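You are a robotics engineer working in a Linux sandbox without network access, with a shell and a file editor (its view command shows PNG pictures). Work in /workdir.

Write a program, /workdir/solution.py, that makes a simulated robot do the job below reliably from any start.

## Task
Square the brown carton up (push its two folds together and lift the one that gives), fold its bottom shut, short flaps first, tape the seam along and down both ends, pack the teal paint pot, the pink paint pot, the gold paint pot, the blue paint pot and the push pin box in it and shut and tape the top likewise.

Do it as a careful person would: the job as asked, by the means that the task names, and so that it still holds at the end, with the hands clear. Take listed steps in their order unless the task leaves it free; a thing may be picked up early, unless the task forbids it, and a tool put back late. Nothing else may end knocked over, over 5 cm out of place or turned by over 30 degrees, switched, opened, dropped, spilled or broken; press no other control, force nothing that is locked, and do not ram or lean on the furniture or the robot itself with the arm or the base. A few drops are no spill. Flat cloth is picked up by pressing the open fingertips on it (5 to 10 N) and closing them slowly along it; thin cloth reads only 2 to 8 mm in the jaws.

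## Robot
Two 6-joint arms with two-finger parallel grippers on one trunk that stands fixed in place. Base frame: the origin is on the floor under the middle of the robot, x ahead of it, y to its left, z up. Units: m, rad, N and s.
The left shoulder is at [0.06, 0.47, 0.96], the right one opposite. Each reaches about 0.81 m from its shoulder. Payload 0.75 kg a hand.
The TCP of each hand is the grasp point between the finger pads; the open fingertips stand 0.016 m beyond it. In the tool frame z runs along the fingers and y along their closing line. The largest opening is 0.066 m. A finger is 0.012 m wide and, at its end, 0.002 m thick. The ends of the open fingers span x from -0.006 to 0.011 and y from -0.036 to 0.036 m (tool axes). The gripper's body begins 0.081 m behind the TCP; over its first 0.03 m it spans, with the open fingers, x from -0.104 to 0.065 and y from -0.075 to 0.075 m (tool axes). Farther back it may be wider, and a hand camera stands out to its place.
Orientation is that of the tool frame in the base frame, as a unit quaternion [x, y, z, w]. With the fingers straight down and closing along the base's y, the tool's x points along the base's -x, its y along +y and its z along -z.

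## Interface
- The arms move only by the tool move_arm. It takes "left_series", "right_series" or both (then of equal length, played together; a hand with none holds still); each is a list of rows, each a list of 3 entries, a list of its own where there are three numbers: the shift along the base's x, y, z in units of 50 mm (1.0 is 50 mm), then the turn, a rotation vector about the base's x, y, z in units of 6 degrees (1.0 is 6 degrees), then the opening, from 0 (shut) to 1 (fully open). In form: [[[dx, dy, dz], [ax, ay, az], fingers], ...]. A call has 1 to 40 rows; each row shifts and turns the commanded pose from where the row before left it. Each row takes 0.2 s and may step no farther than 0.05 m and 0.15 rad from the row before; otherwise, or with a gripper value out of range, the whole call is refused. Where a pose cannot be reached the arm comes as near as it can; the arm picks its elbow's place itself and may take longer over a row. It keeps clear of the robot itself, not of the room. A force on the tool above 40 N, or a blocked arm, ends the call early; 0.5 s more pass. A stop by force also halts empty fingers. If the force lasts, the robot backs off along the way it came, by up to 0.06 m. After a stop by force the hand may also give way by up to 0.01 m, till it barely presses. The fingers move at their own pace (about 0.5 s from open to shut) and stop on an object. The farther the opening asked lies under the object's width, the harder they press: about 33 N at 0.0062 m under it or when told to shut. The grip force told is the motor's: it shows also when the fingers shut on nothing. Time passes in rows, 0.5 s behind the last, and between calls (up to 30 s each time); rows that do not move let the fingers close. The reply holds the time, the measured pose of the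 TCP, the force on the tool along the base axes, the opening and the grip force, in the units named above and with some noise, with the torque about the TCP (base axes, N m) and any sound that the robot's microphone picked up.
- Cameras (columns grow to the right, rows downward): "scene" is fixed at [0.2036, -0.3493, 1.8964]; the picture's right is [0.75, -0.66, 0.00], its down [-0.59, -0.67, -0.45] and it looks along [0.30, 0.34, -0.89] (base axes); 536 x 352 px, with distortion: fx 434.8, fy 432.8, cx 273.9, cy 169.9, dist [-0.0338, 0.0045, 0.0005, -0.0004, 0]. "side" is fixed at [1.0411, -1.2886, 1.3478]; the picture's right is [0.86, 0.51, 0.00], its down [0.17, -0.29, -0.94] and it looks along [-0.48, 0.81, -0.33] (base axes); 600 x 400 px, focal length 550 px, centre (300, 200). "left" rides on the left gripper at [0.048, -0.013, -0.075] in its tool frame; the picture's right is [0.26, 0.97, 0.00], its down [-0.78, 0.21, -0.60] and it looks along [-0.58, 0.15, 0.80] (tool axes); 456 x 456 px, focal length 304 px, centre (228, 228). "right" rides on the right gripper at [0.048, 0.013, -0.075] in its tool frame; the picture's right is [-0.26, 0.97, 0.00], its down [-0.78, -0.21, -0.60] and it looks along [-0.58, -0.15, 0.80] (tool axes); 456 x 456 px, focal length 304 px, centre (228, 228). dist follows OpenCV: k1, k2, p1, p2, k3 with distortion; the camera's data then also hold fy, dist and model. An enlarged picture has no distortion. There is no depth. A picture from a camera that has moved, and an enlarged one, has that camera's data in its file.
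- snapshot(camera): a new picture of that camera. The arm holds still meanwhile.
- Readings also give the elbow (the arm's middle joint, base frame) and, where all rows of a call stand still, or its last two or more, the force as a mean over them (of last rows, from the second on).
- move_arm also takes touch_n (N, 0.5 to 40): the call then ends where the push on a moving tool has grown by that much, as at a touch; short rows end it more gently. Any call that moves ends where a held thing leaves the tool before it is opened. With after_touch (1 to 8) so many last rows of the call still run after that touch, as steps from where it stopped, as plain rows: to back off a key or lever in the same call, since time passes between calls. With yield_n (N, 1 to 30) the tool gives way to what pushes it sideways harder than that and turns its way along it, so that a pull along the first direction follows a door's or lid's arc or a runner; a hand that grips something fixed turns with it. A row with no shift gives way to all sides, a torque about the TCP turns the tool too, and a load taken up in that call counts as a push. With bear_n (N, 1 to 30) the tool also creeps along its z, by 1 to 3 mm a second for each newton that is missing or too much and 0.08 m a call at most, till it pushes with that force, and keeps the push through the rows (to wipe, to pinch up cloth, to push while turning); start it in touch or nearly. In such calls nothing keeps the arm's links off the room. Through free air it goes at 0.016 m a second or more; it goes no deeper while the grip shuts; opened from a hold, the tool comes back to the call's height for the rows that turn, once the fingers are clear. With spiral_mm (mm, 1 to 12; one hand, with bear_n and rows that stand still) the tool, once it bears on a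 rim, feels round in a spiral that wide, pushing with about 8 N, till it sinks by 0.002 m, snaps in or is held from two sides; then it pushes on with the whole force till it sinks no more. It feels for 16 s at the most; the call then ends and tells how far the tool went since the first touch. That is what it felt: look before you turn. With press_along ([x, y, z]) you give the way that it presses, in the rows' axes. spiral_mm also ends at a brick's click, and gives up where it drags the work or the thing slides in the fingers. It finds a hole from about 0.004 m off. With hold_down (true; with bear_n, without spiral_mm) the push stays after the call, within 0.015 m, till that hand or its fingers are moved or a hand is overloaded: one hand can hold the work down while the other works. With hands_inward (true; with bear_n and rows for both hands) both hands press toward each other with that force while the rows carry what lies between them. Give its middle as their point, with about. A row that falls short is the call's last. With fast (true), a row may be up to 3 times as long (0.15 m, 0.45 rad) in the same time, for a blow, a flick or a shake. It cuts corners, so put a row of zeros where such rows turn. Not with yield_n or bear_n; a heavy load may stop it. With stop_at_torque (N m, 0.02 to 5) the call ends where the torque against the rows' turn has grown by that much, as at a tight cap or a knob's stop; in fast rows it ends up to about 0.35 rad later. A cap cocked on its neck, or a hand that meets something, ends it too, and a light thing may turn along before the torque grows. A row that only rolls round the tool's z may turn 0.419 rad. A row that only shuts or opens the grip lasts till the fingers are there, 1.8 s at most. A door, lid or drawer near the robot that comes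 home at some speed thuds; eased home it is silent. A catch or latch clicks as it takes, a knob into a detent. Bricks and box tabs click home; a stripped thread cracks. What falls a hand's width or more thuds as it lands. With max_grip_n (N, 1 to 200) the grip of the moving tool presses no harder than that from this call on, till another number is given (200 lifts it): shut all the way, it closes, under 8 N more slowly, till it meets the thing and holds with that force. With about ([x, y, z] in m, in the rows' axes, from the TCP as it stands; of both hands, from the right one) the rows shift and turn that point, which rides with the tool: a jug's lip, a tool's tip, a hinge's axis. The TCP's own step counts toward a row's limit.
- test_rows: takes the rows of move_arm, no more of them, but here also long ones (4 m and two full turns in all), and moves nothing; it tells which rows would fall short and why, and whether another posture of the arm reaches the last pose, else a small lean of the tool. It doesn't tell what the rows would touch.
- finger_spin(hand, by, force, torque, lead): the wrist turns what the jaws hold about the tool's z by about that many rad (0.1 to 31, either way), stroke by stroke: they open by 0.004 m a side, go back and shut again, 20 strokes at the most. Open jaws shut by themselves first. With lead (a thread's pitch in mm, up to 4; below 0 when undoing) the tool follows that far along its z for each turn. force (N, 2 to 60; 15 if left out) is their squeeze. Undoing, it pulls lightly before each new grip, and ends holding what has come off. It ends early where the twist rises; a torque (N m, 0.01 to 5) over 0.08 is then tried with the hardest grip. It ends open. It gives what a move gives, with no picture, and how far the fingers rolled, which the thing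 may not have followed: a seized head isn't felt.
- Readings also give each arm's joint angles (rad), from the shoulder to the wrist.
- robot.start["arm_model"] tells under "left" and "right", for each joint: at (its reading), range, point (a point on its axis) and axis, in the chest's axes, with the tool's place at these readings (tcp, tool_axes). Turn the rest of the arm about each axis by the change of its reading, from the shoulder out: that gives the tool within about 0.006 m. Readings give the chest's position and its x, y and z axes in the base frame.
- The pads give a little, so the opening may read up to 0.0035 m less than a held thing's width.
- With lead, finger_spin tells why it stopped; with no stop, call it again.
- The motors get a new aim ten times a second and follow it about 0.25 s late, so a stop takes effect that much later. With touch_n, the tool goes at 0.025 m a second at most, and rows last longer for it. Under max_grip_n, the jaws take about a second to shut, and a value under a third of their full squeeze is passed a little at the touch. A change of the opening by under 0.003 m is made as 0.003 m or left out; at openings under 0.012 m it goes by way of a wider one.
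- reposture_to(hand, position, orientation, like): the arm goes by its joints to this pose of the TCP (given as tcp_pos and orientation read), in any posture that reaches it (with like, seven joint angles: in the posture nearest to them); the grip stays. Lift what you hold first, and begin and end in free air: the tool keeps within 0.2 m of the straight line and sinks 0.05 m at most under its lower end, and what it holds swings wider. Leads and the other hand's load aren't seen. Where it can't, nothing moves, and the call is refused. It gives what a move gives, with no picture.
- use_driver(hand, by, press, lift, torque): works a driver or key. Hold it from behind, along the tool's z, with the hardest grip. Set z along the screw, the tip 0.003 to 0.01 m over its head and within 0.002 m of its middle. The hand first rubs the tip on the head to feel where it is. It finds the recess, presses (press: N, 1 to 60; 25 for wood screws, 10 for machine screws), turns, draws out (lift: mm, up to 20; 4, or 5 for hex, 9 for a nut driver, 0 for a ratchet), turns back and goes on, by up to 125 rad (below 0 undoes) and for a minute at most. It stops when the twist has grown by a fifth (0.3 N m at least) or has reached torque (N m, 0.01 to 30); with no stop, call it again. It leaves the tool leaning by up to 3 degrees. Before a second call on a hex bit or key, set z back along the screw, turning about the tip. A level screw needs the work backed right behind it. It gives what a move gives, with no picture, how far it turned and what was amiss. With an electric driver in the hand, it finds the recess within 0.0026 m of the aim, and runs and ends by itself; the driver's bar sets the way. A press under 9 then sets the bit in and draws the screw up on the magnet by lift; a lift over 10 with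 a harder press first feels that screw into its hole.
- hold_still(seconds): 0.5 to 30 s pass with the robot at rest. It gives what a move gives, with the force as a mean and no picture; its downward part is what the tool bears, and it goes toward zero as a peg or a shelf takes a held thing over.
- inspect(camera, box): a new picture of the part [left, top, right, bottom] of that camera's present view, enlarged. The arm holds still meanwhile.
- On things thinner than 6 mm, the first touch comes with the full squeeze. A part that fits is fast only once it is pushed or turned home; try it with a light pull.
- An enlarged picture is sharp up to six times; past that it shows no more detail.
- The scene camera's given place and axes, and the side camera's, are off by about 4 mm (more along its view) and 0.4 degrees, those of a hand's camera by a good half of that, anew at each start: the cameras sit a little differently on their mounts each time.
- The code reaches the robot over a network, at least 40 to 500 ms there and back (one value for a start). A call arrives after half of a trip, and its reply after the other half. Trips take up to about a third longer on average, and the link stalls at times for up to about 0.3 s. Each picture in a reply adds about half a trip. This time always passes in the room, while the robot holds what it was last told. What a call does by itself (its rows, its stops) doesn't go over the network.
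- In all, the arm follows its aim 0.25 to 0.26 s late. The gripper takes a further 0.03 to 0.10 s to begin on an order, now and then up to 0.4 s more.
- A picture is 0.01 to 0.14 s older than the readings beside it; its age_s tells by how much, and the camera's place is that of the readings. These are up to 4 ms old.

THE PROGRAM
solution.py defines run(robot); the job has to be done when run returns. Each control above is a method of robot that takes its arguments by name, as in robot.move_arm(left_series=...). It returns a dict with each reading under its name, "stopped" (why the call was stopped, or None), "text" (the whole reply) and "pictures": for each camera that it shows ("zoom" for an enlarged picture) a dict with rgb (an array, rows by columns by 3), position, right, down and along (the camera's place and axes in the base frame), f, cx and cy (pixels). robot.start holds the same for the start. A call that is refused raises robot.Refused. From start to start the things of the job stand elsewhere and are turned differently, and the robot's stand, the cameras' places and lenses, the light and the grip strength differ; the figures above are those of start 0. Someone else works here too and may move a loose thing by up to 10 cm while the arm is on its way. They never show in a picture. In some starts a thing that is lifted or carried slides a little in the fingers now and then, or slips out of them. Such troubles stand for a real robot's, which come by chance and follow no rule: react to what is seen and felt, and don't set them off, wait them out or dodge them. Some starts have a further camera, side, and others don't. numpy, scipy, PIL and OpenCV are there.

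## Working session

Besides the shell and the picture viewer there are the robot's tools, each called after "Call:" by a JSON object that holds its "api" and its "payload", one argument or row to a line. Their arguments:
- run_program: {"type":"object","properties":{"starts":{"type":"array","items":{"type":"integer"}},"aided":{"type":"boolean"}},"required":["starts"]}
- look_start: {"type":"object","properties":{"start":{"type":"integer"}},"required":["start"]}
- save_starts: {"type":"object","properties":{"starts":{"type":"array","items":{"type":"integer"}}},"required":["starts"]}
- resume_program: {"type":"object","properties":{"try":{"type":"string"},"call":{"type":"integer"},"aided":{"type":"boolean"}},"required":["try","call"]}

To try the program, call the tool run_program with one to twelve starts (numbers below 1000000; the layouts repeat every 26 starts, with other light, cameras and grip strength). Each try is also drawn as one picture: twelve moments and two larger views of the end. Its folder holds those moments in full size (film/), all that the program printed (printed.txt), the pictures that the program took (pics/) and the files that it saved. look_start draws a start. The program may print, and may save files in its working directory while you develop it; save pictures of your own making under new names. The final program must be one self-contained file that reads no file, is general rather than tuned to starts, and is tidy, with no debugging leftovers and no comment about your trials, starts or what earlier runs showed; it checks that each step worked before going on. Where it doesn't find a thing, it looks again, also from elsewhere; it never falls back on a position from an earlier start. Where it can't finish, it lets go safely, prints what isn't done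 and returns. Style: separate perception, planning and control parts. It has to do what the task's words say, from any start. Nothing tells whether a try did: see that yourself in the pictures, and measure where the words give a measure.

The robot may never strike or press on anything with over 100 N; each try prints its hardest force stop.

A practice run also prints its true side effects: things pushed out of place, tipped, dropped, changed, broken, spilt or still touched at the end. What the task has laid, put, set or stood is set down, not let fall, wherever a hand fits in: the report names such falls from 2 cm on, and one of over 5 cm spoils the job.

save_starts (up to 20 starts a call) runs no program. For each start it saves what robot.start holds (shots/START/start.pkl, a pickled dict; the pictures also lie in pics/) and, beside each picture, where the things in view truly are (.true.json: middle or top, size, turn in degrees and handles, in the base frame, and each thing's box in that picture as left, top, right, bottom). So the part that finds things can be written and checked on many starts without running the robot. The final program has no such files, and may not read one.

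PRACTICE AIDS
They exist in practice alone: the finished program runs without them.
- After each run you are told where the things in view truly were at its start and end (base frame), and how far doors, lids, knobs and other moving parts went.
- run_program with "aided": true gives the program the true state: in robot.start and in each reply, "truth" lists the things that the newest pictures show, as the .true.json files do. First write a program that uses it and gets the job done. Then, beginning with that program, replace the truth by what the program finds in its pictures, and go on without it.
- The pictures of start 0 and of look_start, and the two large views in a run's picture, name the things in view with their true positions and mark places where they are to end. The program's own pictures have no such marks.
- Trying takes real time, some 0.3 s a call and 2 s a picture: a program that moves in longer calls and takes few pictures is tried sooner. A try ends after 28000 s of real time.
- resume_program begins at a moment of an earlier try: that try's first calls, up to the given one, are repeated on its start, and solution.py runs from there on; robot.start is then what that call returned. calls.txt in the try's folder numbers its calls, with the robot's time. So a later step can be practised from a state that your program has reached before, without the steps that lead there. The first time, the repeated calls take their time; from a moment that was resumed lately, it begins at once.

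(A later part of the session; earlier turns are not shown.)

```bash
cd /workdir; cat dev/lib0.py; for n in 7 10 13; do echo "#### e$n"; cat dev/e$n.py; done
```

```text
import math, pickle
import numpy as np, cv2
from scipy.spatial.transform import Rotation as Rot
np.set_printoptions(precision=4,suppress=True,linewidth=200)
A=np.array
import builtins
def print(*a):
    with open('log.txt','a') as f: builtins.print(*a,file=f)
def unit(v): v=A(v,float); return v/np.linalg.norm(v)
def rv(v): return Rot.from_rotvec(v).as_matrix()
def logR(R): return Rot.from_matrix(R).as_rotvec()
def Rx(a): return rv([a,0,0])
def Ry(a): return rv([0,a,0])
def Rz(a): return rv([0,0,a])
rad=math.radians; deg=math.degrees
def tool(z,y=None,x=None):
    z=unit(z)
    if y is not None:
        y=unit(A(y,float)-z*np.dot(y,z)); x=np.cross(y,z)
    else:
        x=unit(A(x,float)-z*np.dot(x,z)); y=np.cross(z,x)
    return np.c_[x,y,z]
SH={'left':A([.06,.47,.96]),'right':A([.06,-.47,.96])}
LO=A([-3.054,-1.815,0.035,-3.054,-1.832,-3.054]); HI=A([3.054,1.221,3.106,3.054,2.199,3.054])
def canon(h,q7):
    s=-1 if h=='left' else 1
    return A([s*q7[0],q7[1],q7[3],s*q7[4],q7[5],s*q7[6]])
def uncanon(h,q):
    s=-1 if h=='left' else 1
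    return [float(v) for v in (s*q[0],q[1],0,q[2],s*q[3],q[4],s*q[5])]
def fk(h,q,full=False):
    R=Rz(q[0])@Ry(q[1]); e=SH[h]+R@[.06,0,.3]
    R=R@Ry(q[2]); w=e+R@[0,0,.3]
    R=R@Rz(q[3])@Ry(q[4])@Rz(q[5])
    p=w+R@[0,0,.2]
    return (p,R,e,w) if full else (p,R)
def wrap(a): return (a+np.pi)%(2*np.pi)-np.pi
def ik(h,p,R):
    w=A(p)-R[:,2]*.2-SH[h]
    q0=math.atan2(w[1],w[0]); r=math.hypot(w[0],w[1]); d=np.linalg.norm(w)
    l1=math.hypot(.06,.3); o=math.atan2(.06,.3)
    c=(d*d-l1*l1-.09)/(2*l1*.3)
    if abs(c)>1: return []
    b=math.acos(c)
    a=math.atan2(r,w[2])-math.atan2(.3*math.sin(b),l1+.3*math.cos(b))
    q1=a-o; q2=b+o
    M=(Rz(q0)@Ry(q1+q2)).T@R
    out=[]
    for s in (1,-1):
        q4=s*math.acos(np.clip(M[2,2],-1,1))
        q3=math.atan2(s*M[1,2],s*M[0,2]); q5=math.atan2(s*M[2,1],-s*M[2,0])
        q=A([q0,q1,q2,q3,q4,q5])
        if np.all(q>=LO) and np.all(q<=HI): out.append(q)
    return out
class Count:
    def __init__(s,r,b): s._r=r; s._b=b; s.start=r.start
    def __getattr__(s,n):
        f=getattr(s._r,n)
        def g(**kw):
            s._b.n+=1; r=f(**kw); s._b.take(r)
            if n!='move_arm' and 'heard' in r['text']: print('   TXT',n,[l for l in r['text'].split('\n') if 'heard' in l])
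            return r
        return g
class Bot:
    def __init__(s,robot,resume=None):
        s.r=Count(robot,s); s.log=[]; s.cmd={}; s.g={}; s.n=0; s.mem={}
        s.take(robot.start)
        if resume:
            import glob
            L=pickle.load(open(glob.glob(f'/workdir/runs/{resume[0]}*/calls.pkl')[0],'rb')); s.n=resume[1]
            s.log=[x for x in L if len(x)<4 or x[3]<=s.n]; x=s.log[-1]; s.take(x[1]); s.take(robot.start); s.cmd=dict(x[0])
            s.g=dict(x[4]) if len(x)>4 else {h:s.w[h]/.066 for h in SH}
            if len(x)>5: s.mem=x[5]; s.hold=s.mem.get('hold')
            st=pickle.load(open('/workdir/shots/%d/start.pkl'%resume[2],'rb'))
            for c in ('scene','side'): CAMS[c]=st['pictures'][c]
            return
        for h in SH:
            s.cmd[h]=(s.p[h].copy(),s.R[h].copy()); s.g[h]=1.0 if s.w[h]>0.06 else 0.0
    def take(s,r):
        s.last=r
        if 'left_tcp_pos' in r:
            s.p={h:A(r[h+'_tcp_pos']) for h in SH}
            s.q={h:canon(h,r[h+'_joint angles']) for h in SH}
            s.R={h:Rot.from_quat(r[h+'_orientation']).as_matrix() for h in SH}
            s.F={h:A(r[h+'_wrist_force']) for h in SH}
            s.w={h:r[h+'_width'] for h in SH}
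        if 'truth' in r:
            s.T={t['name'].replace('brown carton ','').replace('brown ',''):t for t in r['truth']}; s.TT={**getattr(s,'TT',{}),**s.T}
    def path(s,h,wps,v=.025,w=.12):
        """wps: list of (p,R,g)"""
        p,R=s.cmd[h]; g=s.g[h]; out=[]
        for wp in wps:
            P,Q,G=(list(wp)+[None,None])[:3]
            P=p if P is None else A(P,float); Q=R if Q is None else Q; G=g if G is None else G
            d=logR(Q@R.T); n=max(1,int(np.ceil(max(np.linalg.norm(P-p)/v,np.linalg.norm(d)/w))))
            for i in range(1,n+1): out.append((p+(P-p)*i/n,rv(d*i/n)@R,G))
            p,R,g=P,Q,G
        return out
    def play(s,paths,quiet=False,**kw):
        n=max(len(x) for x in paths.values())
        paths={h:x+[x[-1]]*(n-len(x)) for h,x in paths.items()}
        for h,x in paths.items():
            for i,(P,Q,G) in enumerate(x):
                if not ik(h,P,Q): raise RuntimeError(f'unreachable {h} row {i}/{len(x)} {P} z={Q[:,2]}')
        for a in range(0,n,40):
            args={}
            for h,x in paths.items():
                p,R=s.cmd[h]; rows=[]
                for P,Q,G in x[a:a+40]:
                    rows.append([((P-p)/.05).tolist(),(logR(Q@R.T)/rad(6)).tolist(),float(G)]); p,R=P,Q
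                args[h+'_series']=rows; s.cmd[h]=(p,R); s.g[h]=G
            r=s.r.move_arm(**args,**kw)
            if not quiet:
                for h in paths: s.show(h)
            short=[v for k,v in r.items() if 'out of reach' in k]
            if short and not r['stopped']: r['stopped']='SHORT '+str(short)
            if r['stopped']:
                print('   STOPPED',r['stopped'][:150])
                for h in paths: s.cmd[h]=(s.p[h].copy(),s.R[h].copy())
            s.log.append((dict(s.cmd),{k:v for k,v in r.items() if k not in('pictures','text')},kw,s.n,dict(s.g),dict(s.mem))); pickle.dump(s.log,open('calls.pkl','wb'))
            if r['stopped'] and 'touch_n' not in kw: raise RuntimeError('stopped')
            if r['stopped']: return r
            ex=[l for l in r['text'].split('\n') if not l.startswith(('left','right','clock','chest','stops so'))]
            if ex: print('   TXT',ex); s.heard=ex
        return r
    def qpath(s,h,p,R,g=None,dq=.1,branch=None):
        q0=min(ik(h,*s.cmd[h]) or [s.q[h]],key=lambda q:np.abs(q-s.q[h]).sum())
        sol=ik(h,p,R)
        if branch: sol=[q for q in sol if q[4]*branch>0]
        q1=min(sol,key=lambda q:np.abs(q-q0).sum())
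        print('   q',q0.round(2),'->',q1.round(2))
        g=s.g[h] if g is None else g
        n=int(np.ceil(max(np.abs(q1-q0).max()/dq,1)))
        while True:
            ps=[fk(h,q0+(q1-q0)*i/n) for i in range(n+1)]
            if all(np.linalg.norm(a[0]-c[0])<.03 and np.linalg.norm(logR(a[1]@c[1].T))<.13 for a,c in zip(ps,ps[1:])): break
            n+=1
        return [(a[0],a[1],g) for a in ps[1:]]
    def goq(s,h,p,R,g=None,dq=.1,branch=None,**kw): return s.play({h:s.qpath(h,p,R,g,dq,branch)},**kw)
    def repost(s,h,p,R,branch):
        q=[q for q in ik(h,p,R) if q[4]*branch>0][0]; print('   repost',q.round(2))
        s.r.reposture_to(hand=h,position=[float(v) for v in p],orientation=Rot.from_matrix(R).as_quat().tolist(),like=uncanon(h,q))
        s.cmd[h]=(A(p),R); s.show(h); print('   got',s.q[h].round(2))
        s.log.append((dict(s.cmd),{k:v for k,v in s.last.items() if k not in('pictures','text')},{},s.n,dict(s.g),dict(s.mem))); pickle.dump(s.log,open('calls.pkl','wb'))
    def show(s,h):
        f=lambda v:' '.join(f'{x:.0f}' for x in v)
        print(f'#{s.n} {h[0]} p',f(s.p[h]*1e3),'e',f((s.p[h]-s.cmd[h][0])*1e3),'|',f(np.degrees(logR(s.R[h]@s.cmd[h][1].T))),'F',f(s.F[h]),'w',round(s.w[h]*1e3,1))
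    def go(s,h,*wps,v=.025,w=.12,**kw):
        return s.play({h:s.path(h,wps,v,w)},**kw)
    def go2(s,L,Rr,v=.025,w=.12,**kw):
        return s.play({'left':s.path('left',L,v,w),'right':s.path('right',Rr,v,w)},**kw)
    def snap(s,cam):
        r=s.r.snapshot(camera=cam);  return r['pictures'][cam]
    def zoom(s,cam,c,rad_m):
        P=s.r.start['pictures'][cam] if cam not in CAMS else CAMS[cam]
        d=A(c)-P['position']; z=d@P['along']; u=P['cx']+P['f']*(d@P['right'])/z; v=P['cy']+P['f']*(d@P['down'])/z
        k=P['f']*rad_m/z; H,W=P['rgb'].shape[:2]
        r=s.r.inspect(camera=cam,box=[int(max(0,u-k)),int(max(0,v-k)),int(min(W,u+k)),int(min(H,v+k))])
        return r['pictures']['zoom']
    def truth(s,*names):
        for n,t in s.T.items():
            if not names or any(k in n for k in names): print('     ',n,{k:v for k,v in t.items() if k in('centre','top','yaw','tilt','now','axis','pivot','handles','size') or k not in ('name','moves','shut_open','foot_top_z')})
    def angles(s):
        print('   ANG',' '.join(n[0]+n.split()[1][0].upper()+f"={t['now']:.1f}" for n,t in sorted(s.T.items()) if 'now' in t), s.T.get('inside',{}).get('top'),s.T.get('inside',{}).get('yaw'))
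CAMS={}

def cframe(b):
    """carton frame from truth"""
    T=b.T; t=T['inside']; a=rad(t['yaw']); X=A([np.cos(a),np.sin(a),0]); Y=A([-np.sin(a),np.cos(a),0]); Z=A([0,0,1.])
    o=A(t['top'])+Y*.0421; o[2]=.74
    return o,X,Y,Z
def tip(p,R): return p-R[:,2]*.016

def gunframe(t):
    a=rad(t['yaw']); return A(t['centre']),Rz(a)
BETA=35; GRIP=A([-.042,-.0176,-.014]); ROLLER=A([.1415,-.0505,0])
G2T=np.diag([1.,-1,-1])   # tool axes in the gun frame
def gunpose(roller,m,phi):
    """TCP pose for the roller's middle at roller, moving along m, tilt phi (negative: handle leads)"""
    m=unit(m); dn=A([0,0,-1.]); gx=dn*np.cos(rad(phi))+m*np.sin(rad(phi)); gy=-m*np.cos(rad(phi))+dn*np.sin(rad(phi))
    G=np.c_[gx,gy,np.cross(gx,gy)]
    return A(roller)+G@(GRIP-ROLLER),G@G2T
def pickgun(b):
    c,G=gunframe(b.TT['red tape gun']); p=c+G@GRIP; R=G@G2T
    b.go('right',(p+[0,0,.12],R,1))
    b.go('right',(p+[0,0,.04],R,1))
    e=b.p['right']-b.cmd['right'][0]; e[2]=0
    b.go('right',(p-e+[0,0,.004],R,1),v=.012); b.go('right',(p-e-[0,0,.03],R,1),v=.004,touch_n=6)
    b.go('right',(None,None,0))
    b.go('right',(p+[0,0,.2],R,0),v=.02)
    return p,R
from scipy.optimize import least_squares
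def guntrue(b,G0=None):
    t=b.TT['red tape gun']; c=A(t['centre']); hd=A(t['handles'][0])-c
    if 'red tape gun' not in b.T: print('   (stale gun)')
    if G0 is None: G0=b.R["right"]@G2T@Ry(rad(BETA))
    def res(v):
        G=rv(v)@G0
        return np.r_[(G@[-.0931,-.0176,0]-hd)/.0006,(deg(math.acos(np.clip(G[2,2],-1,1)))-t['tilt'])/.4,wrap(math.atan2(G[1,0],G[0,0])-rad(t['yaw']))*math.hypot(G[0,0],G[1,0])/.006,v*.5]
    G=rv(least_squares(res,np.zeros(3)).x)@G0
    return c,G
def inhand(b,say=True):
    c,G=guntrue(b); p,R=b.p['right'],b.R['right']
    b.hold=(G.T@(p-c),G.T@R)
    if say: print('   inhand',(b.hold[0]*1e3).round(1),np.degrees(logR(b.hold[1]@G2T)).round(1),'roller',((c+G@ROLLER)*1e3).round(1),'axis',G[:,2].round(3),'gx',G[:,0].round(2))
    return c+G@ROLLER,G
def gunG(m,phi):
    m=unit(m); dn=A([0,0,-1.]); gx=dn*np.cos(rad(phi))+m*np.sin(rad(phi)); gy=-m*np.cos(rad(phi))+dn*np.sin(rad(phi))
    return np.c_[gx,gy,np.cross(gx,gy)]
def gp(b,roller,m,phi):
    G=gunG(m,phi)
    return A(roller)+G@(b.hold[0]-ROLLER),G@b.hold[1]

FLIP=np.diag([-1.,-1,1])
def track(h,poses,branch=1):
    qs=[]
    for p,R in poses:
        s=[q for q in ik(h,p,R) if q[4]*branch>0]
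        if not s: return None
        if qs and np.abs(s[0]-qs[-1]).max()>2: return None
        qs.append(s[0])
    return A(qs)
def report(h,poses):
    for f in (0,1):
        for br in (1,-1):
            q=track(h,[(p,R@FLIP if f else R) for p,R in poses],br)
            print('   flip',f,'branch',br,None if q is None else (q.min(0).round(2),q.max(0).round(2)))
def bestflip(h,poses,branch=1):
    c=[]
    for F in (np.eye(3),FLIP):
        q=track(h,[(p,R@F) for p,R in poses],branch)
        c.append((np.inf if q is None else np.abs(q[:,5]).max(),F))
    return min(c,key=lambda x:x[0])[1]
Z=A([0,0,1.]); ex=A([1,0,0.]); ey=A([0,1,0.])
def box(b,top=.914):
    t=b.T['inside']; a=t['yaw']; a=(a+90)%180-90
    L=Rz(rad(a))[:,0]; c=A(t['top']); c[2]=top
    return c,L,np.cross(Z,L)
class Gun:
    def __init__(s,b):
        s.b=b; b.snap('scene'); inhand(b); s.c,s.L,s.W=box(b); s.B=np.c_[s.L,s.W,Z]; s.e=np.zeros(3)
    def pose(s,l,z,psi,w=0):
        p,R=gp(s.b,s.c+s.L*l+Z*z+s.W*w,-s.L,psi); return p+s.e,R
    def to(s,*pts,v=.006,w=.08,**kw):
        s.b.go('right',*[s.pose(*p) for p in pts],v=v,w=w,**kw)
    def look(s,l=.08,z=0,r=.1,cam='side'):
        b=s.b; h=b.hold; b.zoom(cam,s.c+s.L*l+Z*z,r); r,G=inhand(b,False)
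        print('    roller',((r-s.c)@s.B*1e3).round(0),'axis',(G[:,2]@s.B).round(2),'psi',round(deg(math.atan2(-G[:,0]@s.L,-G[2,0]))),'hold',(b.hold[0]*1e3).round(0),np.degrees(logR(b.hold[1]@G2T)).round(0),'carton',((box(b)[0]-s.c)@s.B*1e3).round(0)[:2],b.T['inside']['yaw']); b.hold=h
        return (r-s.c)@s.B
def inplane(h,p,beta,y):
    u=A(p)-SH[h]; u[2]=0; return tool(-Z*np.cos(rad(beta))+unit(u)*np.sin(rad(beta)),y=y)
def pickgun2(b,beta=30,gx=-.046):
    c,G=gunframe(b.TT['red tape gun']); p=c+G@A([gx,-.0176,-.012]); R=inplane('right',p,beta,G[:,1])
    b.goq('right',p+[0,0,.19],R,.8,branch=1); print(b.q['right'])
    b.go('right',(p+[0,0,.04],R)); print(b.q['right'])
    e=b.p['right']-b.cmd['right'][0]; e[2]=0; p=p-e; R=inplane('right',p,beta,G[:,1])
    b.go('right',(p+[0,0,.004],R),v=.012); b.go('right',(p-[0,0,.035],R),v=.004,touch_n=6); print(b.q['right'])
    b.go('right',(None,None,0))
    b.go('right',(p+[0,0,.02],R,0),(p+[0,0,.22],R,0),v=.02); print(b.q['right'])
    return p,R
def pickgun3(b,beta=35,gx=-.046):
    c,G=gunframe(b.TT['red tape gun']); p=c+G@A([gx,-.0176,-.014]); R=G@G2T
    for k in (0,1,-1,2,-2,3,-3,4,-4):
        Q=rv(G[:,0]*rad(k))@R
        qs=[ik('right',p+Z*h,Q) for h in (0,.06,.12,.2)]
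        if all(qs) and all(abs(q[0][5])<3.02 and q[0][5]*qs[0][0][5]>0 for q in qs): R=Q; print('lean',k,qs[0][0]); break
    b.goq('right',p+[0,0,.12],R,.8,branch=1)
    b.go('right',(p+[0,0,.04],R))
    e=b.p['right']-b.cmd['right'][0]; e[2]=0; p=p-e
    b.go('right',(p-[0,0,.018],R),v=.008)
    b.go('right',(None,None,0),max_grip_n=10); p=b.p['right']
    nose=p+G@A([.19,0,-.016])
    b.go('right',*[(nose+rv(G[:,1]*rad(a))@(p-nose)+Z*.012,R) for a in np.linspace(0,beta,8)],v=.012)
    b.snap('side'); inhand(b)
    b.go('right',(None,None,0),(None,None,0),(None,None,0),max_grip_n=200)
    b.go('right',(b.cmd['right'][0]+Z*.1,),v=.012)
    b.snap('side'); inhand(b)
def seam(s,h=.109,r=.012):
    """point and normal (L,Z) of the roller's centre; s from the far edge's start (negative: far wall)"""
    q=np.pi/2*r
    if s<0: return A([h+r,s]),A([1.,0])
    if s<q: n=A([np.cos(s/r),np.sin(s/r)]); return A([h,0])+r*n,n
    s-=q
    if s<2*h: return A([h-s,r]),A([0,1.])
    s-=2*h
    if s<q: n=A([-np.sin(s/r),np.cos(s/r)]); return A([-h,0])+r*n,n
    return A([-h-r,q-s]),A([-1.,0])
def rollerat(g):
    b=g.b; G=b.R['right']@b.hold[1].T
    return (b.p['right']+G@(ROLLER-b.hold[0])-g.c)@g.B
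def stroke(g,ss,psi,press=.022,look=()):
    b=g.b
    for s in ss:
        P,n=seam(s); t=A([-n[1],n[0]]); g.bt=getattr(g,'bt',0)
        Q=P-n*press+t*g.bt
        g.to((Q[0],Q[1],psi(s)),v=.012,quiet=True); r=rollerat(g)
        d=P-r[[0,2]]; g.bt=np.clip(g.bt+.6*d@t,-.03,.035); g.e=g.e-g.W*r[1]*.7
        print(f'  #{b.n} s {s*1e3:.0f} r',(r*1e3).round(0),'bt',round(g.bt*1e3),'F',(b.F['right']@g.B).round(0),'w',round(b.w['right']*1e3,1),'q',np.degrees(b.q['right'][3:5]).round(0))
        if any(abs(s-x)<1e-4 for x in look): g.look(P[0]*.8,r=.12)
#### e7
def run(robot):
    b=Bot(robot)
    for aL,aR,dzl,dzr in [(20,40,0,0),(28,35,0,.002),(5,30,0,.0)]:
        print('TRIAL',aL,aR,dzl,dzr)
        o,X,Y,Z=cframe(b); print(o,X)
        def C(x,y,z): return o+x*X+y*Y+z*Z
        def tl(a,D): return -Z*np.cos(rad(a))+D*np.sin(rad(a))
        RL=tool(tl(aL,X),y=Y); RR=tool(tl(-aR,X),y=-Y)
        b.go2([(tip(C(-.125,0,.06),RL),RL,.7)],[(tip(C(.275,0,.06),RR),RR,.7)],quiet=True)
        b.go2([(tip(C(-.125,0,.015),RL),RL,.7)],[(tip(C(.275,0,.015),RR),RR,.7)],quiet=True)
        b.go('left',(tip(C(-.125,0,-.015),RL),),v=.004,touch_n=6)
        b.go('right',(tip(C(.275,0,-.015),RR),),v=.004,touch_n=6)
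        zl=b.p['left'][2]; zr=b.p['right'][2]
        want={'left':tip(C(-.105,0,0),RL),'right':tip(C(.255,0,0),RR)}; want['left'][2]=zl+dzl-.001; want['right'][2]=zr+dzr
        RS={'left':RL,'right':RR}
        def step(dl,dr,g=.7,dz=0,quiet=False):
            n={}
            for h,d in (('left',dl),('right',dr)):
                e=want[h]-b.p[h]; e-=X*(e@X)
                n[h]=(b.cmd[h][0]+g*e+X*d+Z*dz-A([.4*abs(d),0,0])*(b.F[h]@X*np.sign(-d)>8),rv(.5*logR(RS[h]@b.R[h].T))@b.cmd[h][1])
            b.go2([n['left']],[n['right']],v=.004,quiet=quiet)
        step(0,0,0,-.003,True)
        step(.012,-.012,quiet=True)
        for i in range(10):
            step(.007,-.007,quiet=i<3)
            if abs(b.F['right']@X)>22 or b.T['left wall']['now']>4: break
        b.angles()
        for i in range(4):
            want['right'][2]+=.006
            step(.002,-.003,1); b.angles()
        b.zoom('side',C(-.105,0,.0),.05); b.zoom('side',C(.07,0,.05),.22)
        if b.T['left wall']['now']>5: break
        b.go2([(b.p['left']-X*.03,RL)],[(b.p['right']+X*.03-Z*.02,RR)],v=.01,quiet=True)
#### e10
def run(robot):
    b=Bot(robot,('026',47,20))
    o=A([.442,.039,.74]); X=Rz(rad(-91))[:,0]; Y=Rz(rad(-91))[:,1]; Z=A([0,0,1.])
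    def C(x,y,z): return o+x*X+y*Y+z*Z
    p0,R0=b.cmd['right']
    def Rt(phi): return rv(-X*rad(phi))@R0
    b.go('right',(p0+Z*.1+Y*.02,),(p0+Z*.16+Y*.04,),v=.015); b.angles()
    b.zoom('side',C(.07,0,.1),.25)
    b.go('right',(p0+Z*.2+Y*.08,Rt(35)),(p0+Z*.18+Y*.13,Rt(70)),v=.015); b.angles()
    b.zoom('side',C(.07,0,.1),.25)
    b.go('right',(p0+Z*.125+Y*.13,Rt(70)),v=.008); b.angles()
    b.go('right',(None,None,1)); b.angles()
    b.zoom('side',C(.07,0,.1),.25); b.truth('carton','wall')
#### e13
def run(robot):
    b=Bot(robot,('027',54,20))
    X=A([0,-1,0.]); Y=A([1,0,0.]); Z=A([0,0,1.])
    gl=A([.407,.043,.965]); gr=A([.407,-.168,.965])
    def pose(th,h,lean=12):
        u=X*np.cos(rad(th))+Y*np.sin(rad(th)); n=np.cross(Z,u)
        s=1 if h=='left' else 1
        return tool(-Z*np.cos(rad(lean))+u*np.sin(rad(lean)),y=n)
    F={}
    for h,g in (('left',gl),('right',gr)):
        ps=[(g,pose(t,h)) for t in (47,70,90,120,155)]
        report(h,ps); F[h]=bestflip(h,ps)
    P=lambda t,h:pose(t,h)@F[h]
    b.go('right',(b.p['right']+Z*.05+X*.02,))
    b.goq('right',gr+Z*.055,P(47,'right'),.6,branch=1)
    b.goq('left',gl+Z*.05+A([-.01,.01,0]),P(47,'left'),.6,branch=1)
    b.go2([(gl,)],[(gr,)],v=.01)
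    b.go2([(None,None,0)],[(None,None,0)]); b.angles()
    sh=A([-.01,.05,0])
    b.go2([(gl+sh+Z*.015,)],[(gr+sh+Z*.015,)],v=.01); b.angles()
    gl=gl+sh; gr=gr+sh
    def to(th):
        b.go2([(gl+Z*.003,P(th,'left'))],[(gr+Z*.003,P(th,'right'))],v=.015); b.angles()
    for mx,back in ((110,75),(135,85),(155,90)):
        to(mx)
        b.zoom('side',A([.4,0,.9]),.25)
        to(back)
        b.go2([(None,None,.6)],[(None,None,.6)],quiet=True); b.r.hold_still(seconds=1); b.angles()
        b.go2([(None,None,0)],[(None,None,0)],quiet=True)
    b.truth('carton','wall')
```

```bash
cd /workdir; cat tools/cal6.py tools/dim2.py dev/c1.py tools/z.py tools/mont.py tools/layouts.py; cat shots/0/pics/000_scene.true.json | head -c 3500
```

```text
exec(open('/workdir/tools/dv.py').read())
def farthest(Q,n):
    pick=[int(np.abs(Q[:,3]).argmax())]
    while len(pick)<n: pick.append(int(np.min([np.linalg.norm((Q-Q[k])*(2,1,1,1,1,.4),axis=1) for k in pick],0).argmax()))
    return pick
def calib(D,sel,rounds=10):
    views=[View(D[0][1],campose(D[0][1]))]; info=[]
    for h,P,r,g,d in sel:
        side=-1 if h=='left' else 1; a=r[h+'_joint angles']; q=vec(side*a[0],a[1],a[3],side*a[4],a[5],side*a[6]); N=Linkage(h)
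        views.append(View(P,campose(P),tuple(x[:FINGER_BALLS] for x in N.balls(q,.066)))); info.append((h,q,N.pose(q).inverse()@campose(P)))
    def model(x):
        L={'left':Linkage('left',x[10:25]),'right':Linkage('right',x[25:40])}
        return Boxes(flat_carton(*x[:4]).boxes()),[views[0].pose.moved(x[4:10])]+[L[h].pose(q)@M.moved(L[h].camera_error) for h,q,M in info]
    t=time.time()
    f=Fit(views,model,np.r_[.433,-.0-.025+.047,rad(-89),.745,np.zeros(36)],np.r_[.01,.01,.03,.01,[.004]*3,[.007]*3,Linkage.DOUBT,Linkage.DOUBT],rounds)
    return f,time.time()-t
for s in (20,14,15):
    t,D=pickle.load(open(f'runs/067_start{s}/calib.pkl','rb'))
    ref,dt=calib(D,D[1:],12); print(s,'all',round(dt,1),ref.share,(ref.x[:10]*1e3).round(1)); print((ref.x[10:].reshape(2,15)*1e3).round(1))
    for n in (4,6,8):
        sel=[]
        for h in HANDS:
            E=[e for e in D[1:] if e[0]==h]; sel+=[E[k] for k in farthest(np.array([e[3] for e in E]),n)]
        f,dt=calib(D,sel)
        # errors of TCP in the carton's frame
        G=Pose.on_level(*ref.x[[0,1,3,2]])@Pose.on_level(*f.x[[0,1,3,2]]).inverse(); out=[]
        rng=np.random.default_rng(0)
        for h,k,sg in (('left',10,1),('right',25,-1)):
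            A,B=Linkage(h,ref.x[k:k+15]),Linkage(h,f.x[k:k+15])
            for c in ((.42,-.04,.87),(.5,.35*sg,.76)):
                q=A.joints([Pose(c+rng.normal(size=3)*.05,tool_axes(-UP+level(rng.normal(size=3))*.7,rng.normal(size=3))) for i in range(200)]); q=q[joint_margin(q)>0]
                e=np.array([A.pose(a).gap_to(G@B.pose(a)) for a in q]); out.append(np.sqrt((e**2).mean(0))*1e3)
        print('  ',n,round(dt,1),round(f.share,2),(f.x[:4]*1e3).round(1),*[o[:3].round(1) for o in out],np.max([o[3:] for o in out]).round(0))
exec(open('/workdir/tools/dv.py').read())
ALL=pickle.load(open('view/calviews.pkl','rb'))
COLOURS['paper']=(45,180,-1,.26,.42)
ims=[]
for s in (20,15):
  V=[View(P,Pose(*c),h) for P,c,h in ALL[s]]
  def run(name,build,guess,spread,c):
    vs=[v for v in V if v.shows(vec(*c)[None],border=20)[0]]
    f=Fit(vs,lambda x:(Boxes(build(x)),[v.pose for v in vs]),guess,spread,10)
    print(s,name,len(vs),round(f.share,2),(f.x*1e3).round(1),(np.sqrt(np.diag(f.doubt))*1e3).round(1))
    if s==20:
      for v in sorted(vs,key=lambda v:-v.focal/np.linalg.norm(v.pose.p-c))[:2]:
        im=drawfit(v,v.pose,Boxes(build(f.x))); px,d=v.project(vec(*c)); k={'gun':.17,'leaf':.3}.get(name,.06)*v.focal/d
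        ims.append(cv2.warpAffine(im,np.array([[160/k,0,160-px[0]*160/k],[0,160/k,160-px[1]*160/k]]),(320,320)))
  G=Pose.on_level(.442,-.421,.769,rad(10))
  run('gun',lambda x:[Box.between('h',G,(x[0],x[2],x[4]),(x[1],x[3],x[5]),'red'),Box('r',G@Pose((x[6],x[7],(x[9]+x[10])/2)),(x[8],x[8],(x[10]-x[9])/2),'tape',True),Box('hub',G@Pose((x[6],x[7],x[12]-.002)),(x[11],x[11],.002),'red',True)],
      [-.1535,-.022,-.0286,-.0066,-.016,.016,.039,.01,.0525,-.024,.024,.034,.027],[.003]*13,(.44,-.42,.77))
  for n,c in (('teal',(.59,.215)),('pink',(.57,.3)),('gold',(.605,-.285)),('blue',(.62,-.37))):
    run(n,lambda x:[Box('l',Pose((x[0],x[1],.74+(x[3]+x[4])/2)),(x[2],x[2],(x[4]-x[3])/2),n,True),Box('b',Pose((x[0],x[1],.754)),(.024,.024,.014),None,True)],[*c,.0255,.028,.04],[.003]*5,(*c,.77))
  run('leaf',lambda x:[Box.between('f',Pose.on_level(x[0],x[1],.74,x[2])@Pose(R=turn_about(1,x[3])),(0,-x[4],0),(.002,x[4],x[5]),'paper')],[.69,.07,0,.35,.21,.282],[.02,.02,.05,.02,.003,.003],(.70,.07,.78))
cv2.imwrite('view/m.png',mont(ims,6))
import pickle
def run(robot):
    st=robot.start; rng=np.random.default_rng(1); D=[]
    t=[x for x in st['truth'] if x['name']=='brown carton']
    t=t[0] if t else {'centre':[.43,.025,.742],'yaw':-90}
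    C=flat_carton(*t['centre'][:2],rad(t['yaw']),.74); mid=C.pose.p
    boxes=[DECK,Box.between('table',Pose(),(.2,-.7,.6),(.9,.7,.80)),Box.between('leaf',Pose(),(.62,-.2,.7),(.9,.35,1.02))]
    q={h:joints_from_reading(h,st[h+'_joint angles']) for h in HANDS}
    aim={h:tool_pose(h,q[h]) for h in HANDS}
    last={}
    def go(h,goal):
        o='left' if h=='right' else 'right'
        way=Route(Room(h,.066,boxes,arm_balls(o,q[o],.066)),q[h],goal).find()
        ps=[]
        for a,b in zip(way,way[1:]): ps+=[tool_pose(h,x) for x in np.linspace(a,b,int(np.abs(a-b).max()/.06)+2)[1:]]
        ps=through([aim[h]]+ps,.045,.14)[1:]; ps+=[ps[-1]]*2
        for k in range(0,len(ps),40):
            rows=[]
            for p in ps[k:k+40]:
                g=aim[h].gap_to(p); rows.append([(g[:3]/.05).tolist(),(g[3:]/rad(6)).tolist(),1.0]); aim[h]=p
            r=robot.move_arm(**{h+'_series':rows})
            if r['stopped'] or any('out of' in k for k in r): print('STOP',r['text']); raise SystemExit
        last['d']=np.sign(way[-1]-way[-2]); q[h]=goal; return r
    park={'left':joints_for('left',Pose((.3,.6,1.05),tool_axes(-UP,EY))),'right':joints_for('right',Pose((.3,-.6,1.05),tool_axes(-UP,EY)))}
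    for h in HANDS: go(h,park[h])
    D.append(('scene',robot.inspect(camera='scene',box=[0,0,536,352])['pictures']['zoom']))
    for h in HANDS:
        P=st['pictures'][h]; cam=Pose(P['position'],np.c_[P['right'],P['down'],P['along']])
        mount=Pose(st[h+'_tcp_pos'],Rotation.from_quat(st[h+'_orientation']).as_matrix()).inverse()@cam
        n=0
        while n<30:
            z=unit(-UP+level(rng.normal(size=3))*.55); R=tool_axes(z,rng.normal(size=3))
            c=Pose(mid-z*rng.uniform(.33,.42),R@turn((-.33,0,0)))
            T=c@mount.inverse(); g=joints_for(h,T)
            if g is None or joint_margin(g)<.05 or Room(h,.066,boxes).clearance(g)<.04: continue
            r=go(h,g); n+=1
            P=robot.snapshot(camera=h)['pictures'][h]
            D.append((h,P,{k:v for k,v in r.items() if k.startswith(h)},g,last['d']))
        go(h,park[h])
    pickle.dump((t,D),open('calib.pkl','wb'))
import sys; sys.path.insert(0,'tools')
from mont import mont
import cv2,glob
# usage: z.py run pattern cols [scale] [from] [to]
run=sorted(glob.glob(f'runs/{sys.argv[1]}*'))[-1]
f=sorted(glob.glob(run+'/'+sys.argv[2]))
sc=float(sys.argv[4]) if len(sys.argv)>4 else 1
if len(sys.argv)>6: f=f[int(sys.argv[5]):int(sys.argv[6])]
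elif len(sys.argv)>5: f=f[int(sys.argv[5]):]
print([x.split('/')[-1] for x in f])
ims=[]
for x in f:
    im=cv2.resize(cv2.imread(x),None,fx=sc,fy=sc,interpolation=cv2.INTER_AREA)
    cv2.putText(im,x.split('/')[-1][:-4],(3,14),0,0.5,(0,255,255),1)
    ims.append(im)
import numpy as np
if not ims: ims=[np.zeros((20,20,3),"uint8")]
cv2.imwrite('view/m.png',mont(ims,int(sys.argv[3])))
import sys,pickle,numpy as np,cv2
def mont(ims,cols):
    h=max(i.shape[0] for i in ims); w=max(i.shape[1] for i in ims)
    rows=(len(ims)+cols-1)//cols
    o=np.zeros((rows*h,cols*w,3),np.uint8)
    for k,i in enumerate(ims):
        o[(k//cols)*h:(k//cols)*h+i.shape[0],(k%cols)*w:(k%cols)*w+i.shape[1]]=i
    return o
if __name__=='__main__':
    cam=sys.argv[1]; ims=[]
    for s in range(int(sys.argv[2]),int(sys.argv[3])):
        d=pickle.load(open(f'shots/{s}/start.pkl','rb'))
        if cam in d['pictures']:
            im=d['pictures'][cam]['rgb'][:,:,::-1].copy()
            cv2.putText(im,str(s),(5,25),0,0.9,(0,255,255),2)
            ims.append(im)
    cv2.imwrite('view/m.png',mont(ims,int(sys.argv[4]) if len(sys.argv)>4 else 3))
import json,glob,numpy as np,cv2
ims=[]
for s in list(range(14))+[16]:
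    T={}
    for f in glob.glob(f'/workdir/shots/{s}/pics/*.true.json'):
        for t in json.load(open(f))['things']: T[t['name']]=t
    S=330; im=np.full((290,400,3),255,np.uint8)
    P=lambda p:(int(200-p[1]*S),int(290-(p[0]-.05)*S))
    def rect(c,yaw,x0,x1,y0,y1,col):
        a=np.radians(yaw); X=np.array([np.cos(a),np.sin(a)]); Y=np.array([-X[1],X[0]]); c=np.array(c[:2])
        cv2.polylines(im,[np.array([P(c+x*X+y*Y) for x,y in((x0,y0),(x1,y0),(x1,y1),(x0,y1))])],True,col)
    for g in np.arange(-.6,.9,.1):
        cv2.line(im,P((g,-.7)),P((g,.7)),(230,230,230)); cv2.line(im,P((0,g)),P((1,g)),(230,230,230))
    cv2.line(im,P((.4,-.7)),P((.4,.7)),(180,180,180)); cv2.line(im,P((0,0)),P((1,0)),(180,180,180))
    for n,t in T.items():
        if n=='brown carton': rect(t['centre'],t['yaw'],-.105,.255,-.124,.124,(30,80,150)); rect(t['centre'],t['yaw'],-.105,.105,-.048,.048,(30,80,150))
        if 'pot' in n: cv2.circle(im,P(t['centre']),int(.0255*S),{'t':(180,180,0),'p':(200,100,255),'g':(0,200,230),'b':(255,80,0)}[n[0]],-1)
        if 'pin box' in n: rect(t['centre'],t['yaw'],-.025,.025,-.0375,.0375,(150,0,100))
        if 'gun' in n: rect(t['centre'],t['yaw'],-.1535,.1535,-.0625,.0625,(0,0,255))
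        if 'leaflet' in n: rect(t['centre'],t['yaw'],-t['size'][0]/2,t['size'][0]/2,-t['size'][1]/2,t['size'][1]/2,(0,0,0)); print(s,t['centre'],t['size'],t['yaw'])
    cv2.putText(im,str(s),(5,20),0,.7,(0,0,0)); cv2.rectangle(im,(0,0),(399,289),(0,0,0)); ims.append(im)
ims.append(ims[0]*0)
cv2.imwrite('view/layouts.png',np.vstack([np.hstack(ims[i:i+4]) for i in range(0,16,4)]))
{"time_s": 0.0, "things": [{"name": "teal paint pot", "centre": [0.517, 0.235, 0.76], "size": [0.051, 0.051, 0.04], "yaw": -48.0, "tilt": 0, "foot_top_z": [0.74, 0.78], "box": [212, 138, 231, 159]}, {"name": "brown carton inside", "top": [0.375, 0.002, 0.818], "size": [0.198, 0.138], "yaw": -87.0}, {"name": "pink paint pot", "centre": [0.573, 0.396, 0.76], "size": [0.051, 0.051, 0.04], "yaw": -60.0, "tilt": 0, "foot_top_z": [0.74, 0.78], "box": [195, 95, 213, 115]}, {"name": "gold paint pot", "centre": [0.695, -0.201, 0.76], "size": [0.051, 0.051, 0.04], "yaw": -109.0, "tilt": 0, "foot_top_z": [0.74, 0.78], "box": [359, 203, 379, 225]}, {"name": "blue paint pot", "centre": [0.707, -0.291, 0.76], "size": [0.051, 0.051, 0.04], "yaw": -93.0, "tilt": 0, "foot_top_z": [0.74, 0.78], "box": [385, 224, 407, 246]}, {"name": "push pin box", "centre": [0.477, 0.344, 0.757], "size": [0.05, 0.075, 0.034], "yaw": -54.0, "tilt": 0, "foot_top_z": [0.74, 0.774], "box": [177, 119, 202, 148]}, {"name": "brown carton left top flap", "centre": [0.498, 0.038, 0.748], "handles": [[0.528, 0.04, 0.748]], "moves": "turns", "axis": [-0.05, 1.0, -0.03], "pivot": [0.46, 0.037, 0.748], "now": 0.0, "shut_open": [90.0, 0.0], "box": [233, 175, 287, 225]}, {"name": "brown carton left wall", "centre": [0.416, 0.034, 0.748], "moves": "turns", "axis": [-1.0, -0.05, 0.0], "pivot": [0.42, -0.041, 0.749], "now": 2.0, "shut_open": [90.0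, 0.0], "box": [209, 190, 268, 247]}, {"name": "red tape gun", "centre": [0.432, -0.408, 0.769], "size": [0.307, 0.125, 0.058], "yaw": 11.0, "tilt": 0, "foot_top_z": [0.74, 0.798], "handles": [[0.344, -0.443, 0.769]], "box": [339, 297, 412, 354]}, {"name": "brown carton left bottom flap", "centre": [0.334, 0.03, 0.748], "handles": [[0.305, 0.005, 0.749]], "moves": "turns", "axis": [0.05, -1.0, 0.03], "pivot": [0.372, 0.032, 0.748], "now": 0.0, "shut_open": [90.0, 0.0], "box": [188, 211, 243, 265]}, {"name": "brown carton front top flap", "centre": [0.504, 0.009, 0.742], "handles": [[0.533, 0.01, 0.742]], "moves": "turns", "axis": [0.05, -1.0, 0.0], "pivot": [0.466, 0.007, 0.742], "now": 0.0, "shut_open": [90.0, 0.0], "box": [253, 175, 288, 225]}, {"name": "brown carton front bottom flap", "centre": [0.331, 0.0, 0.742], "handles": [[0.3, 0.033, 0.742]], "moves": "turns", "axis": [-0.05, 1.0, 0.0], "pivot": [0.369, 0.002, 0.742], "now": 0.0, "shut_open": [90.0, 0.0], "box": [188, 229, 243, 280]}, {"name": "carton leaflet", "centre": [0.788, 0.076, 0.873], "size": [0.42, 0.193, 0.265], "yaw": -88.0, "tilt": 0, "foot_top_z": [0.74, 1.005], "box": [254, 27, 411, 199]}]}
```

View /workdir/start0/pics/000_side.png

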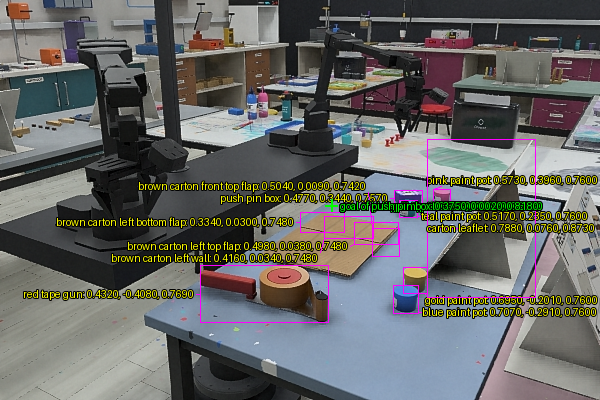

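View /workdir/start0/pics/000_scene.png

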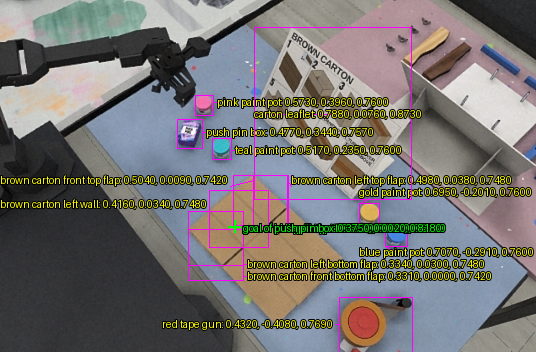

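```bash
cd /workdir; for n in 8 9 11 12 27 28 29 30 31; do echo "#### e$n"; cat dev/e$n.py; done
```

```text
#### e8
def run(robot):
    b=Bot(robot)
    o,X,Y,Z=cframe(b); print(o,X)
    def C(x,y,z): return o+x*X+y*Y+z*Z
    def tl(a,D): return -Z*np.cos(rad(a))+D*np.sin(rad(a))
    RL=tool(tl(25,X),x=-X); RR=tool(tl(-25,X),x=X)
    b.go2([(tip(C(-.13,-.03,.1),RL),RL,1)],[(tip(C(.28,-.03,.1),RR),RR,1)],quiet=True)
    b.go2([(tip(C(-.12,-.03,.02),RL),RL,1)],[(tip(C(.27,-.03,.02),RR),RR,1)],quiet=True)
    for h,x in (('left',-.105),('right',.255)):
        CAMS[h]=b.snap(h); b.zoom(h,C(x,-.048,.006),.015)
    RL=tool(tl(20,Y),x=-Y); RR=tool(tl(20,Y),x=-Y)
    b.go2([(tip(C(-.105,-.14,.08),RL),RL,1)],[(tip(C(.255,-.14,.08),RR),RR,1)],quiet=True)
    b.go2([(tip(C(-.105,-.14,.02),RL),RL,1)],[(tip(C(.255,-.14,.02),RR),RR,1)],quiet=True)
    for h,x in (('left',-.105),('right',.255)):
        CAMS[h]=b.snap(h); b.zoom(h,C(x,-.12,.006),.015)
#### e9
def run(robot):
    b=Bot(robot,('020',30,20))
    b.snap('scene')
    o=A([.439,.036,.74]); X=Rz(rad(-92))[:,0]; Y=Rz(rad(-92))[:,1]; Z=A([0,0,1.])
    def C(x,y,z): return o+x*X+y*Y+z*Z
    def tl(a,D): return -Z*np.cos(rad(a))+D*np.sin(rad(a))
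    RR=b.cmd['right'][1]
    def arc(a,r=.143,dx=0): return (tip(C(.105+dx+r*np.cos(rad(a)),-.008,.0035+r*np.sin(rad(a))),RR),RR)
    pl=b.cmd['left'][0]
    b.go('left',(pl-X*.015+Z*.01,),(pl-X*.05+Z*.05,),(pl-X*.2+Z*.25,),v=.01); b.angles()
    for a in (95,100,110,120,130):
        b.go('right',arc(a,.14,.0),v=.005); b.angles()
    b.zoom('side',C(.0,0,.05),.22)
    for a in (120,110,100,90,80):
        b.go('right',arc(a,.145,.0),v=.005); b.angles()
    b.go('right',arc(80,.2),v=.005); b.angles()
    b.r.hold_still(seconds=10); b.angles()
    b.zoom('side',C(.0,0,.05),.22); b.angles()
#### e11
def rows_to(b,h,p,R):
    P,Q=b.cmd[h]; return [[((p-P)/.05).tolist(),(logR(R@Q.T)/rad(6)).tolist(),1]]
def run(robot):
    b=Bot(robot)
    R=tool([1,.7,-.44],y=[0,0,1]); R=R if R[1,0]<0 else R@Rz(np.pi)
    b.goq('right',A([.30,-.075,.97]),R)
    r=b.r.test_rows(right_series=rows_to(b,'right',A([.30,-.075,.80]),R)); print({k:v for k,v in r.items()})
    r=b.go('right',(A([.30,-.075,.84]),R)); print(r['text'])
    r=b.go('right',(A([.30,-.075,.94]),R)); print(r['text'])
    b.snap('side'); b.snap('scene')
#### e12
def run(robot):
    b=Bot(robot,('027',54,20))
    X=A([0,-1,0.]); Y=A([1,0,0.]); Z=A([0,0,1.])
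    def tl(a,D): return -Z*np.cos(rad(a))+D*np.sin(rad(a))
    mid=A([.4085,-.063,.965])
    def G(th):
        d=X*(.14+.15*np.cos(rad(th)))+Y*(.15*np.sin(rad(th))+.004); return mid-d/2,mid+d/2
    RL=tool(tl(40,X),y=Y); RR=tool(tl(-40,X),y=-Y)
    g1,g2=G(47.2)
    print(bestflip('left',[(g1,RL)]),bestflip('right',[(g2,RR)])); report('left',[(g1,RL)]); report('right',[(g2,RR)])
    b.go('right',(b.p['right']+Z*.06+X*.02,tool(tl(-30,X),y=b.R['right'][:,1])))
    b.goq('right',g2-RR[:,2]*.07,RR,.6,branch=1)
    b.goq('left',g1-RL[:,2]*.07,RL,.6,branch=1)
    b.go2([(g1,RL)],[(g2,RR)],v=.01)
    b.go2([(None,None,0)],[(None,None,0)]); b.angles()
    cur=47
    def to(th):
        nonlocal cur
        ts=np.linspace(cur,th,int(abs(th-cur)/8)+2)[1:]; cur=th
        b.go2([(G(t)[0],RL) for t in ts],[(G(t)[1],RR) for t in ts],v=.015); b.angles()
    for mx,back in ((110,75),(135,85),(155,90)):
        to(mx)
        b.zoom('side',mid-Z*.08,.25)
        to(back)
        b.go2([(None,None,1)],[(None,None,1)],quiet=True); b.r.hold_still(seconds=1); b.angles()
        b.go2([(None,None,0)],[(None,None,0)],quiet=True)
#### e27
def run(robot):
    b=Bot(robot,('045',189,20))
    b.snap('scene'); r,G=inhand(b); b.angles()
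    c,L,W=box(b); m=-L
    B=np.c_[L,W,Z]
    e=b.cmd['right'][0]-b.p['right']
    def to(l,z,psi,look=True):
        p,R=gp(b,c+L*l+Z*z,m,psi)
        b.go('right',(p+e,R),v=.006)
        if look:
            h=b.hold; b.zoom('side',c+L*.11,.12); r,G=inhand(b,False); print('    roller',((r-c)@B*1e3).round(0),'axis',(G[:,2]@B).round(2),'psi',round(deg(math.atan2(G[:,0]@m,-G[2,0]))),'hold',(b.hold[0]*1e3).round(0),np.degrees(logR(b.hold[1]@G2T)).round(0)); b.angles(); b.hold=h
    to(.135,-.045,20); to(.115,-.045,20); to(.10,-.045,20); to(.10,-.01,20); to(.10,.008,10); to(.08,.0,0); to(.05,0,0)
    b.snap('left'); b.zoom('scene',c+L*.11,.15)
    to(.05,.05,0)
    b.snap('left'); b.zoom('scene',c+L*.11,.15)
#### e28
def run(robot):
    b=Bot(robot,('046',207,20))
    g=Gun(b); g.e=A([0,0,.015])
    for psi in (25,0):
        g.to((.085,.05,psi),v=.015); g.to((.085,.03,psi)); r=g.look()
        g.e=g.e-g.W*r[1]
        g.to((.085,-.012,psi)); b.r.hold_still(seconds=2); g.look()
        g.to((.04,-.012,psi)); g.look()
        g.to((.04,.05,psi)); g.look()
    g.to((.04,.05,0,-.15),v=.02)
    p,R=b.cmd['left']; b.go('left',(p+Z*.15,))
    R=tool(-Z+ex*.2,x=ex)
    b.goq('left',A([.58,.12,1.0]),R,1,branch=1); b.snap('left')
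#### e29
def run(robot):
    b=Bot(robot,('046',207,20))
    g=Gun(b); g.e=A([-.006,0,.018])
    g.to((.15,.03,5),v=.02)
    for psi in (5,20,33):
        g.to((.14,-.04,psi),v=.012); r=g.look(.12,cam='scene')
        g.e=g.e-g.W*r[1]-Z*(r[2]+.04)
        g.to((.115,-.04,psi)); r=g.look(.12,cam='scene')
        g.e=g.e-g.W*r[1]
        g.to((.095,-.04,psi)); g.look(.12,cam='scene')
        g.to((.095,-.015,psi)); g.look(.12,cam='scene')
        g.to((.145,-.015,psi)); g.look(.12,cam='scene')
#### e30
def run(robot):
    b=Bot(robot,('056',176,20))
    b.TT['red tape gun']={'centre': [0.442, -0.421, 0.769],'yaw':10}
    pl,RL=b.cmd['left']; pr,R=b.cmd['right']; o=A([.40,-.03,0])
    an=range(-4,-21,-4)
    b.go2([(o+Rz(rad(a))@(pl-o),Rz(rad(a*.8))@RL) for a in an],[(o+Rz(rad(a))@(pr-o),) for a in an],v=.02)
    p=b.cmd['right'][0]; b.go('right',(p+A([0,0,.1]),),(p+A([-.0,-.15,.1]),))
    b.snap('scene'); b.angles()
    pickgun3(b); g=Gun(b); b.zoom('side',b.p['right'],.2); b.snap('right')
    b.goq('right',*g.pose(.17,.04,5,-.06),0,branch=1); b.snap('scene'); inhand(b); b.angles()
    g.to((.15,-.04,8),v=.012); g.look(.1,r=.2); b.snap('right')
#### e31
def run(robot):
    b=Bot(robot,('057',178,20))
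    b.TT['red tape gun']={'centre': [0.442, -0.421, 0.769],'yaw':10}
    pickgun3(b,42); g=Gun(b)
    b.goq('right',*g.pose(.17,.04,5,-.06),0,branch=1); g.to((.15,-.03,8),v=.012)
    g=Gun(b); b.angles(); g.e=A([0,0,.018])
    for i in range(2):
        g.to((.135,-.05,8)); r=rollerat(g); g.e=g.e-g.W*r[1]-Z*(r[2]+.05)
    g.look(.1)
    psi=lambda s: np.interp(s,[0,.06,.12,.2,.24],[8,0,-5,-35,-52])
    stroke(g,[-.05,-.05,-.035,-.02,-.005,.005,.012,.02,.035,.05,.065],psi,look=(-.02,.02,.065))
    R=tool(-Z*.72-g.W*.6+g.L*.3,x=-g.W); p=b.cmd['left'][0]
    b.go('left',(p+Z*.07,),(p+Z*.07+g.W*.1,)); s=g.c+g.W*.06+g.L*.0
    b.goq('left',tip(s+Z*.04,R),R,0,branch=1); b.go('left',(tip(s-Z*.025,R),),v=.01); b.angles()
    stroke(g,[.08,.1,.12,.14,.16,.18,.2,.22,.235,.245,.255,.27,.285,.30],psi,look=(.14,.235,.27,.30))
```

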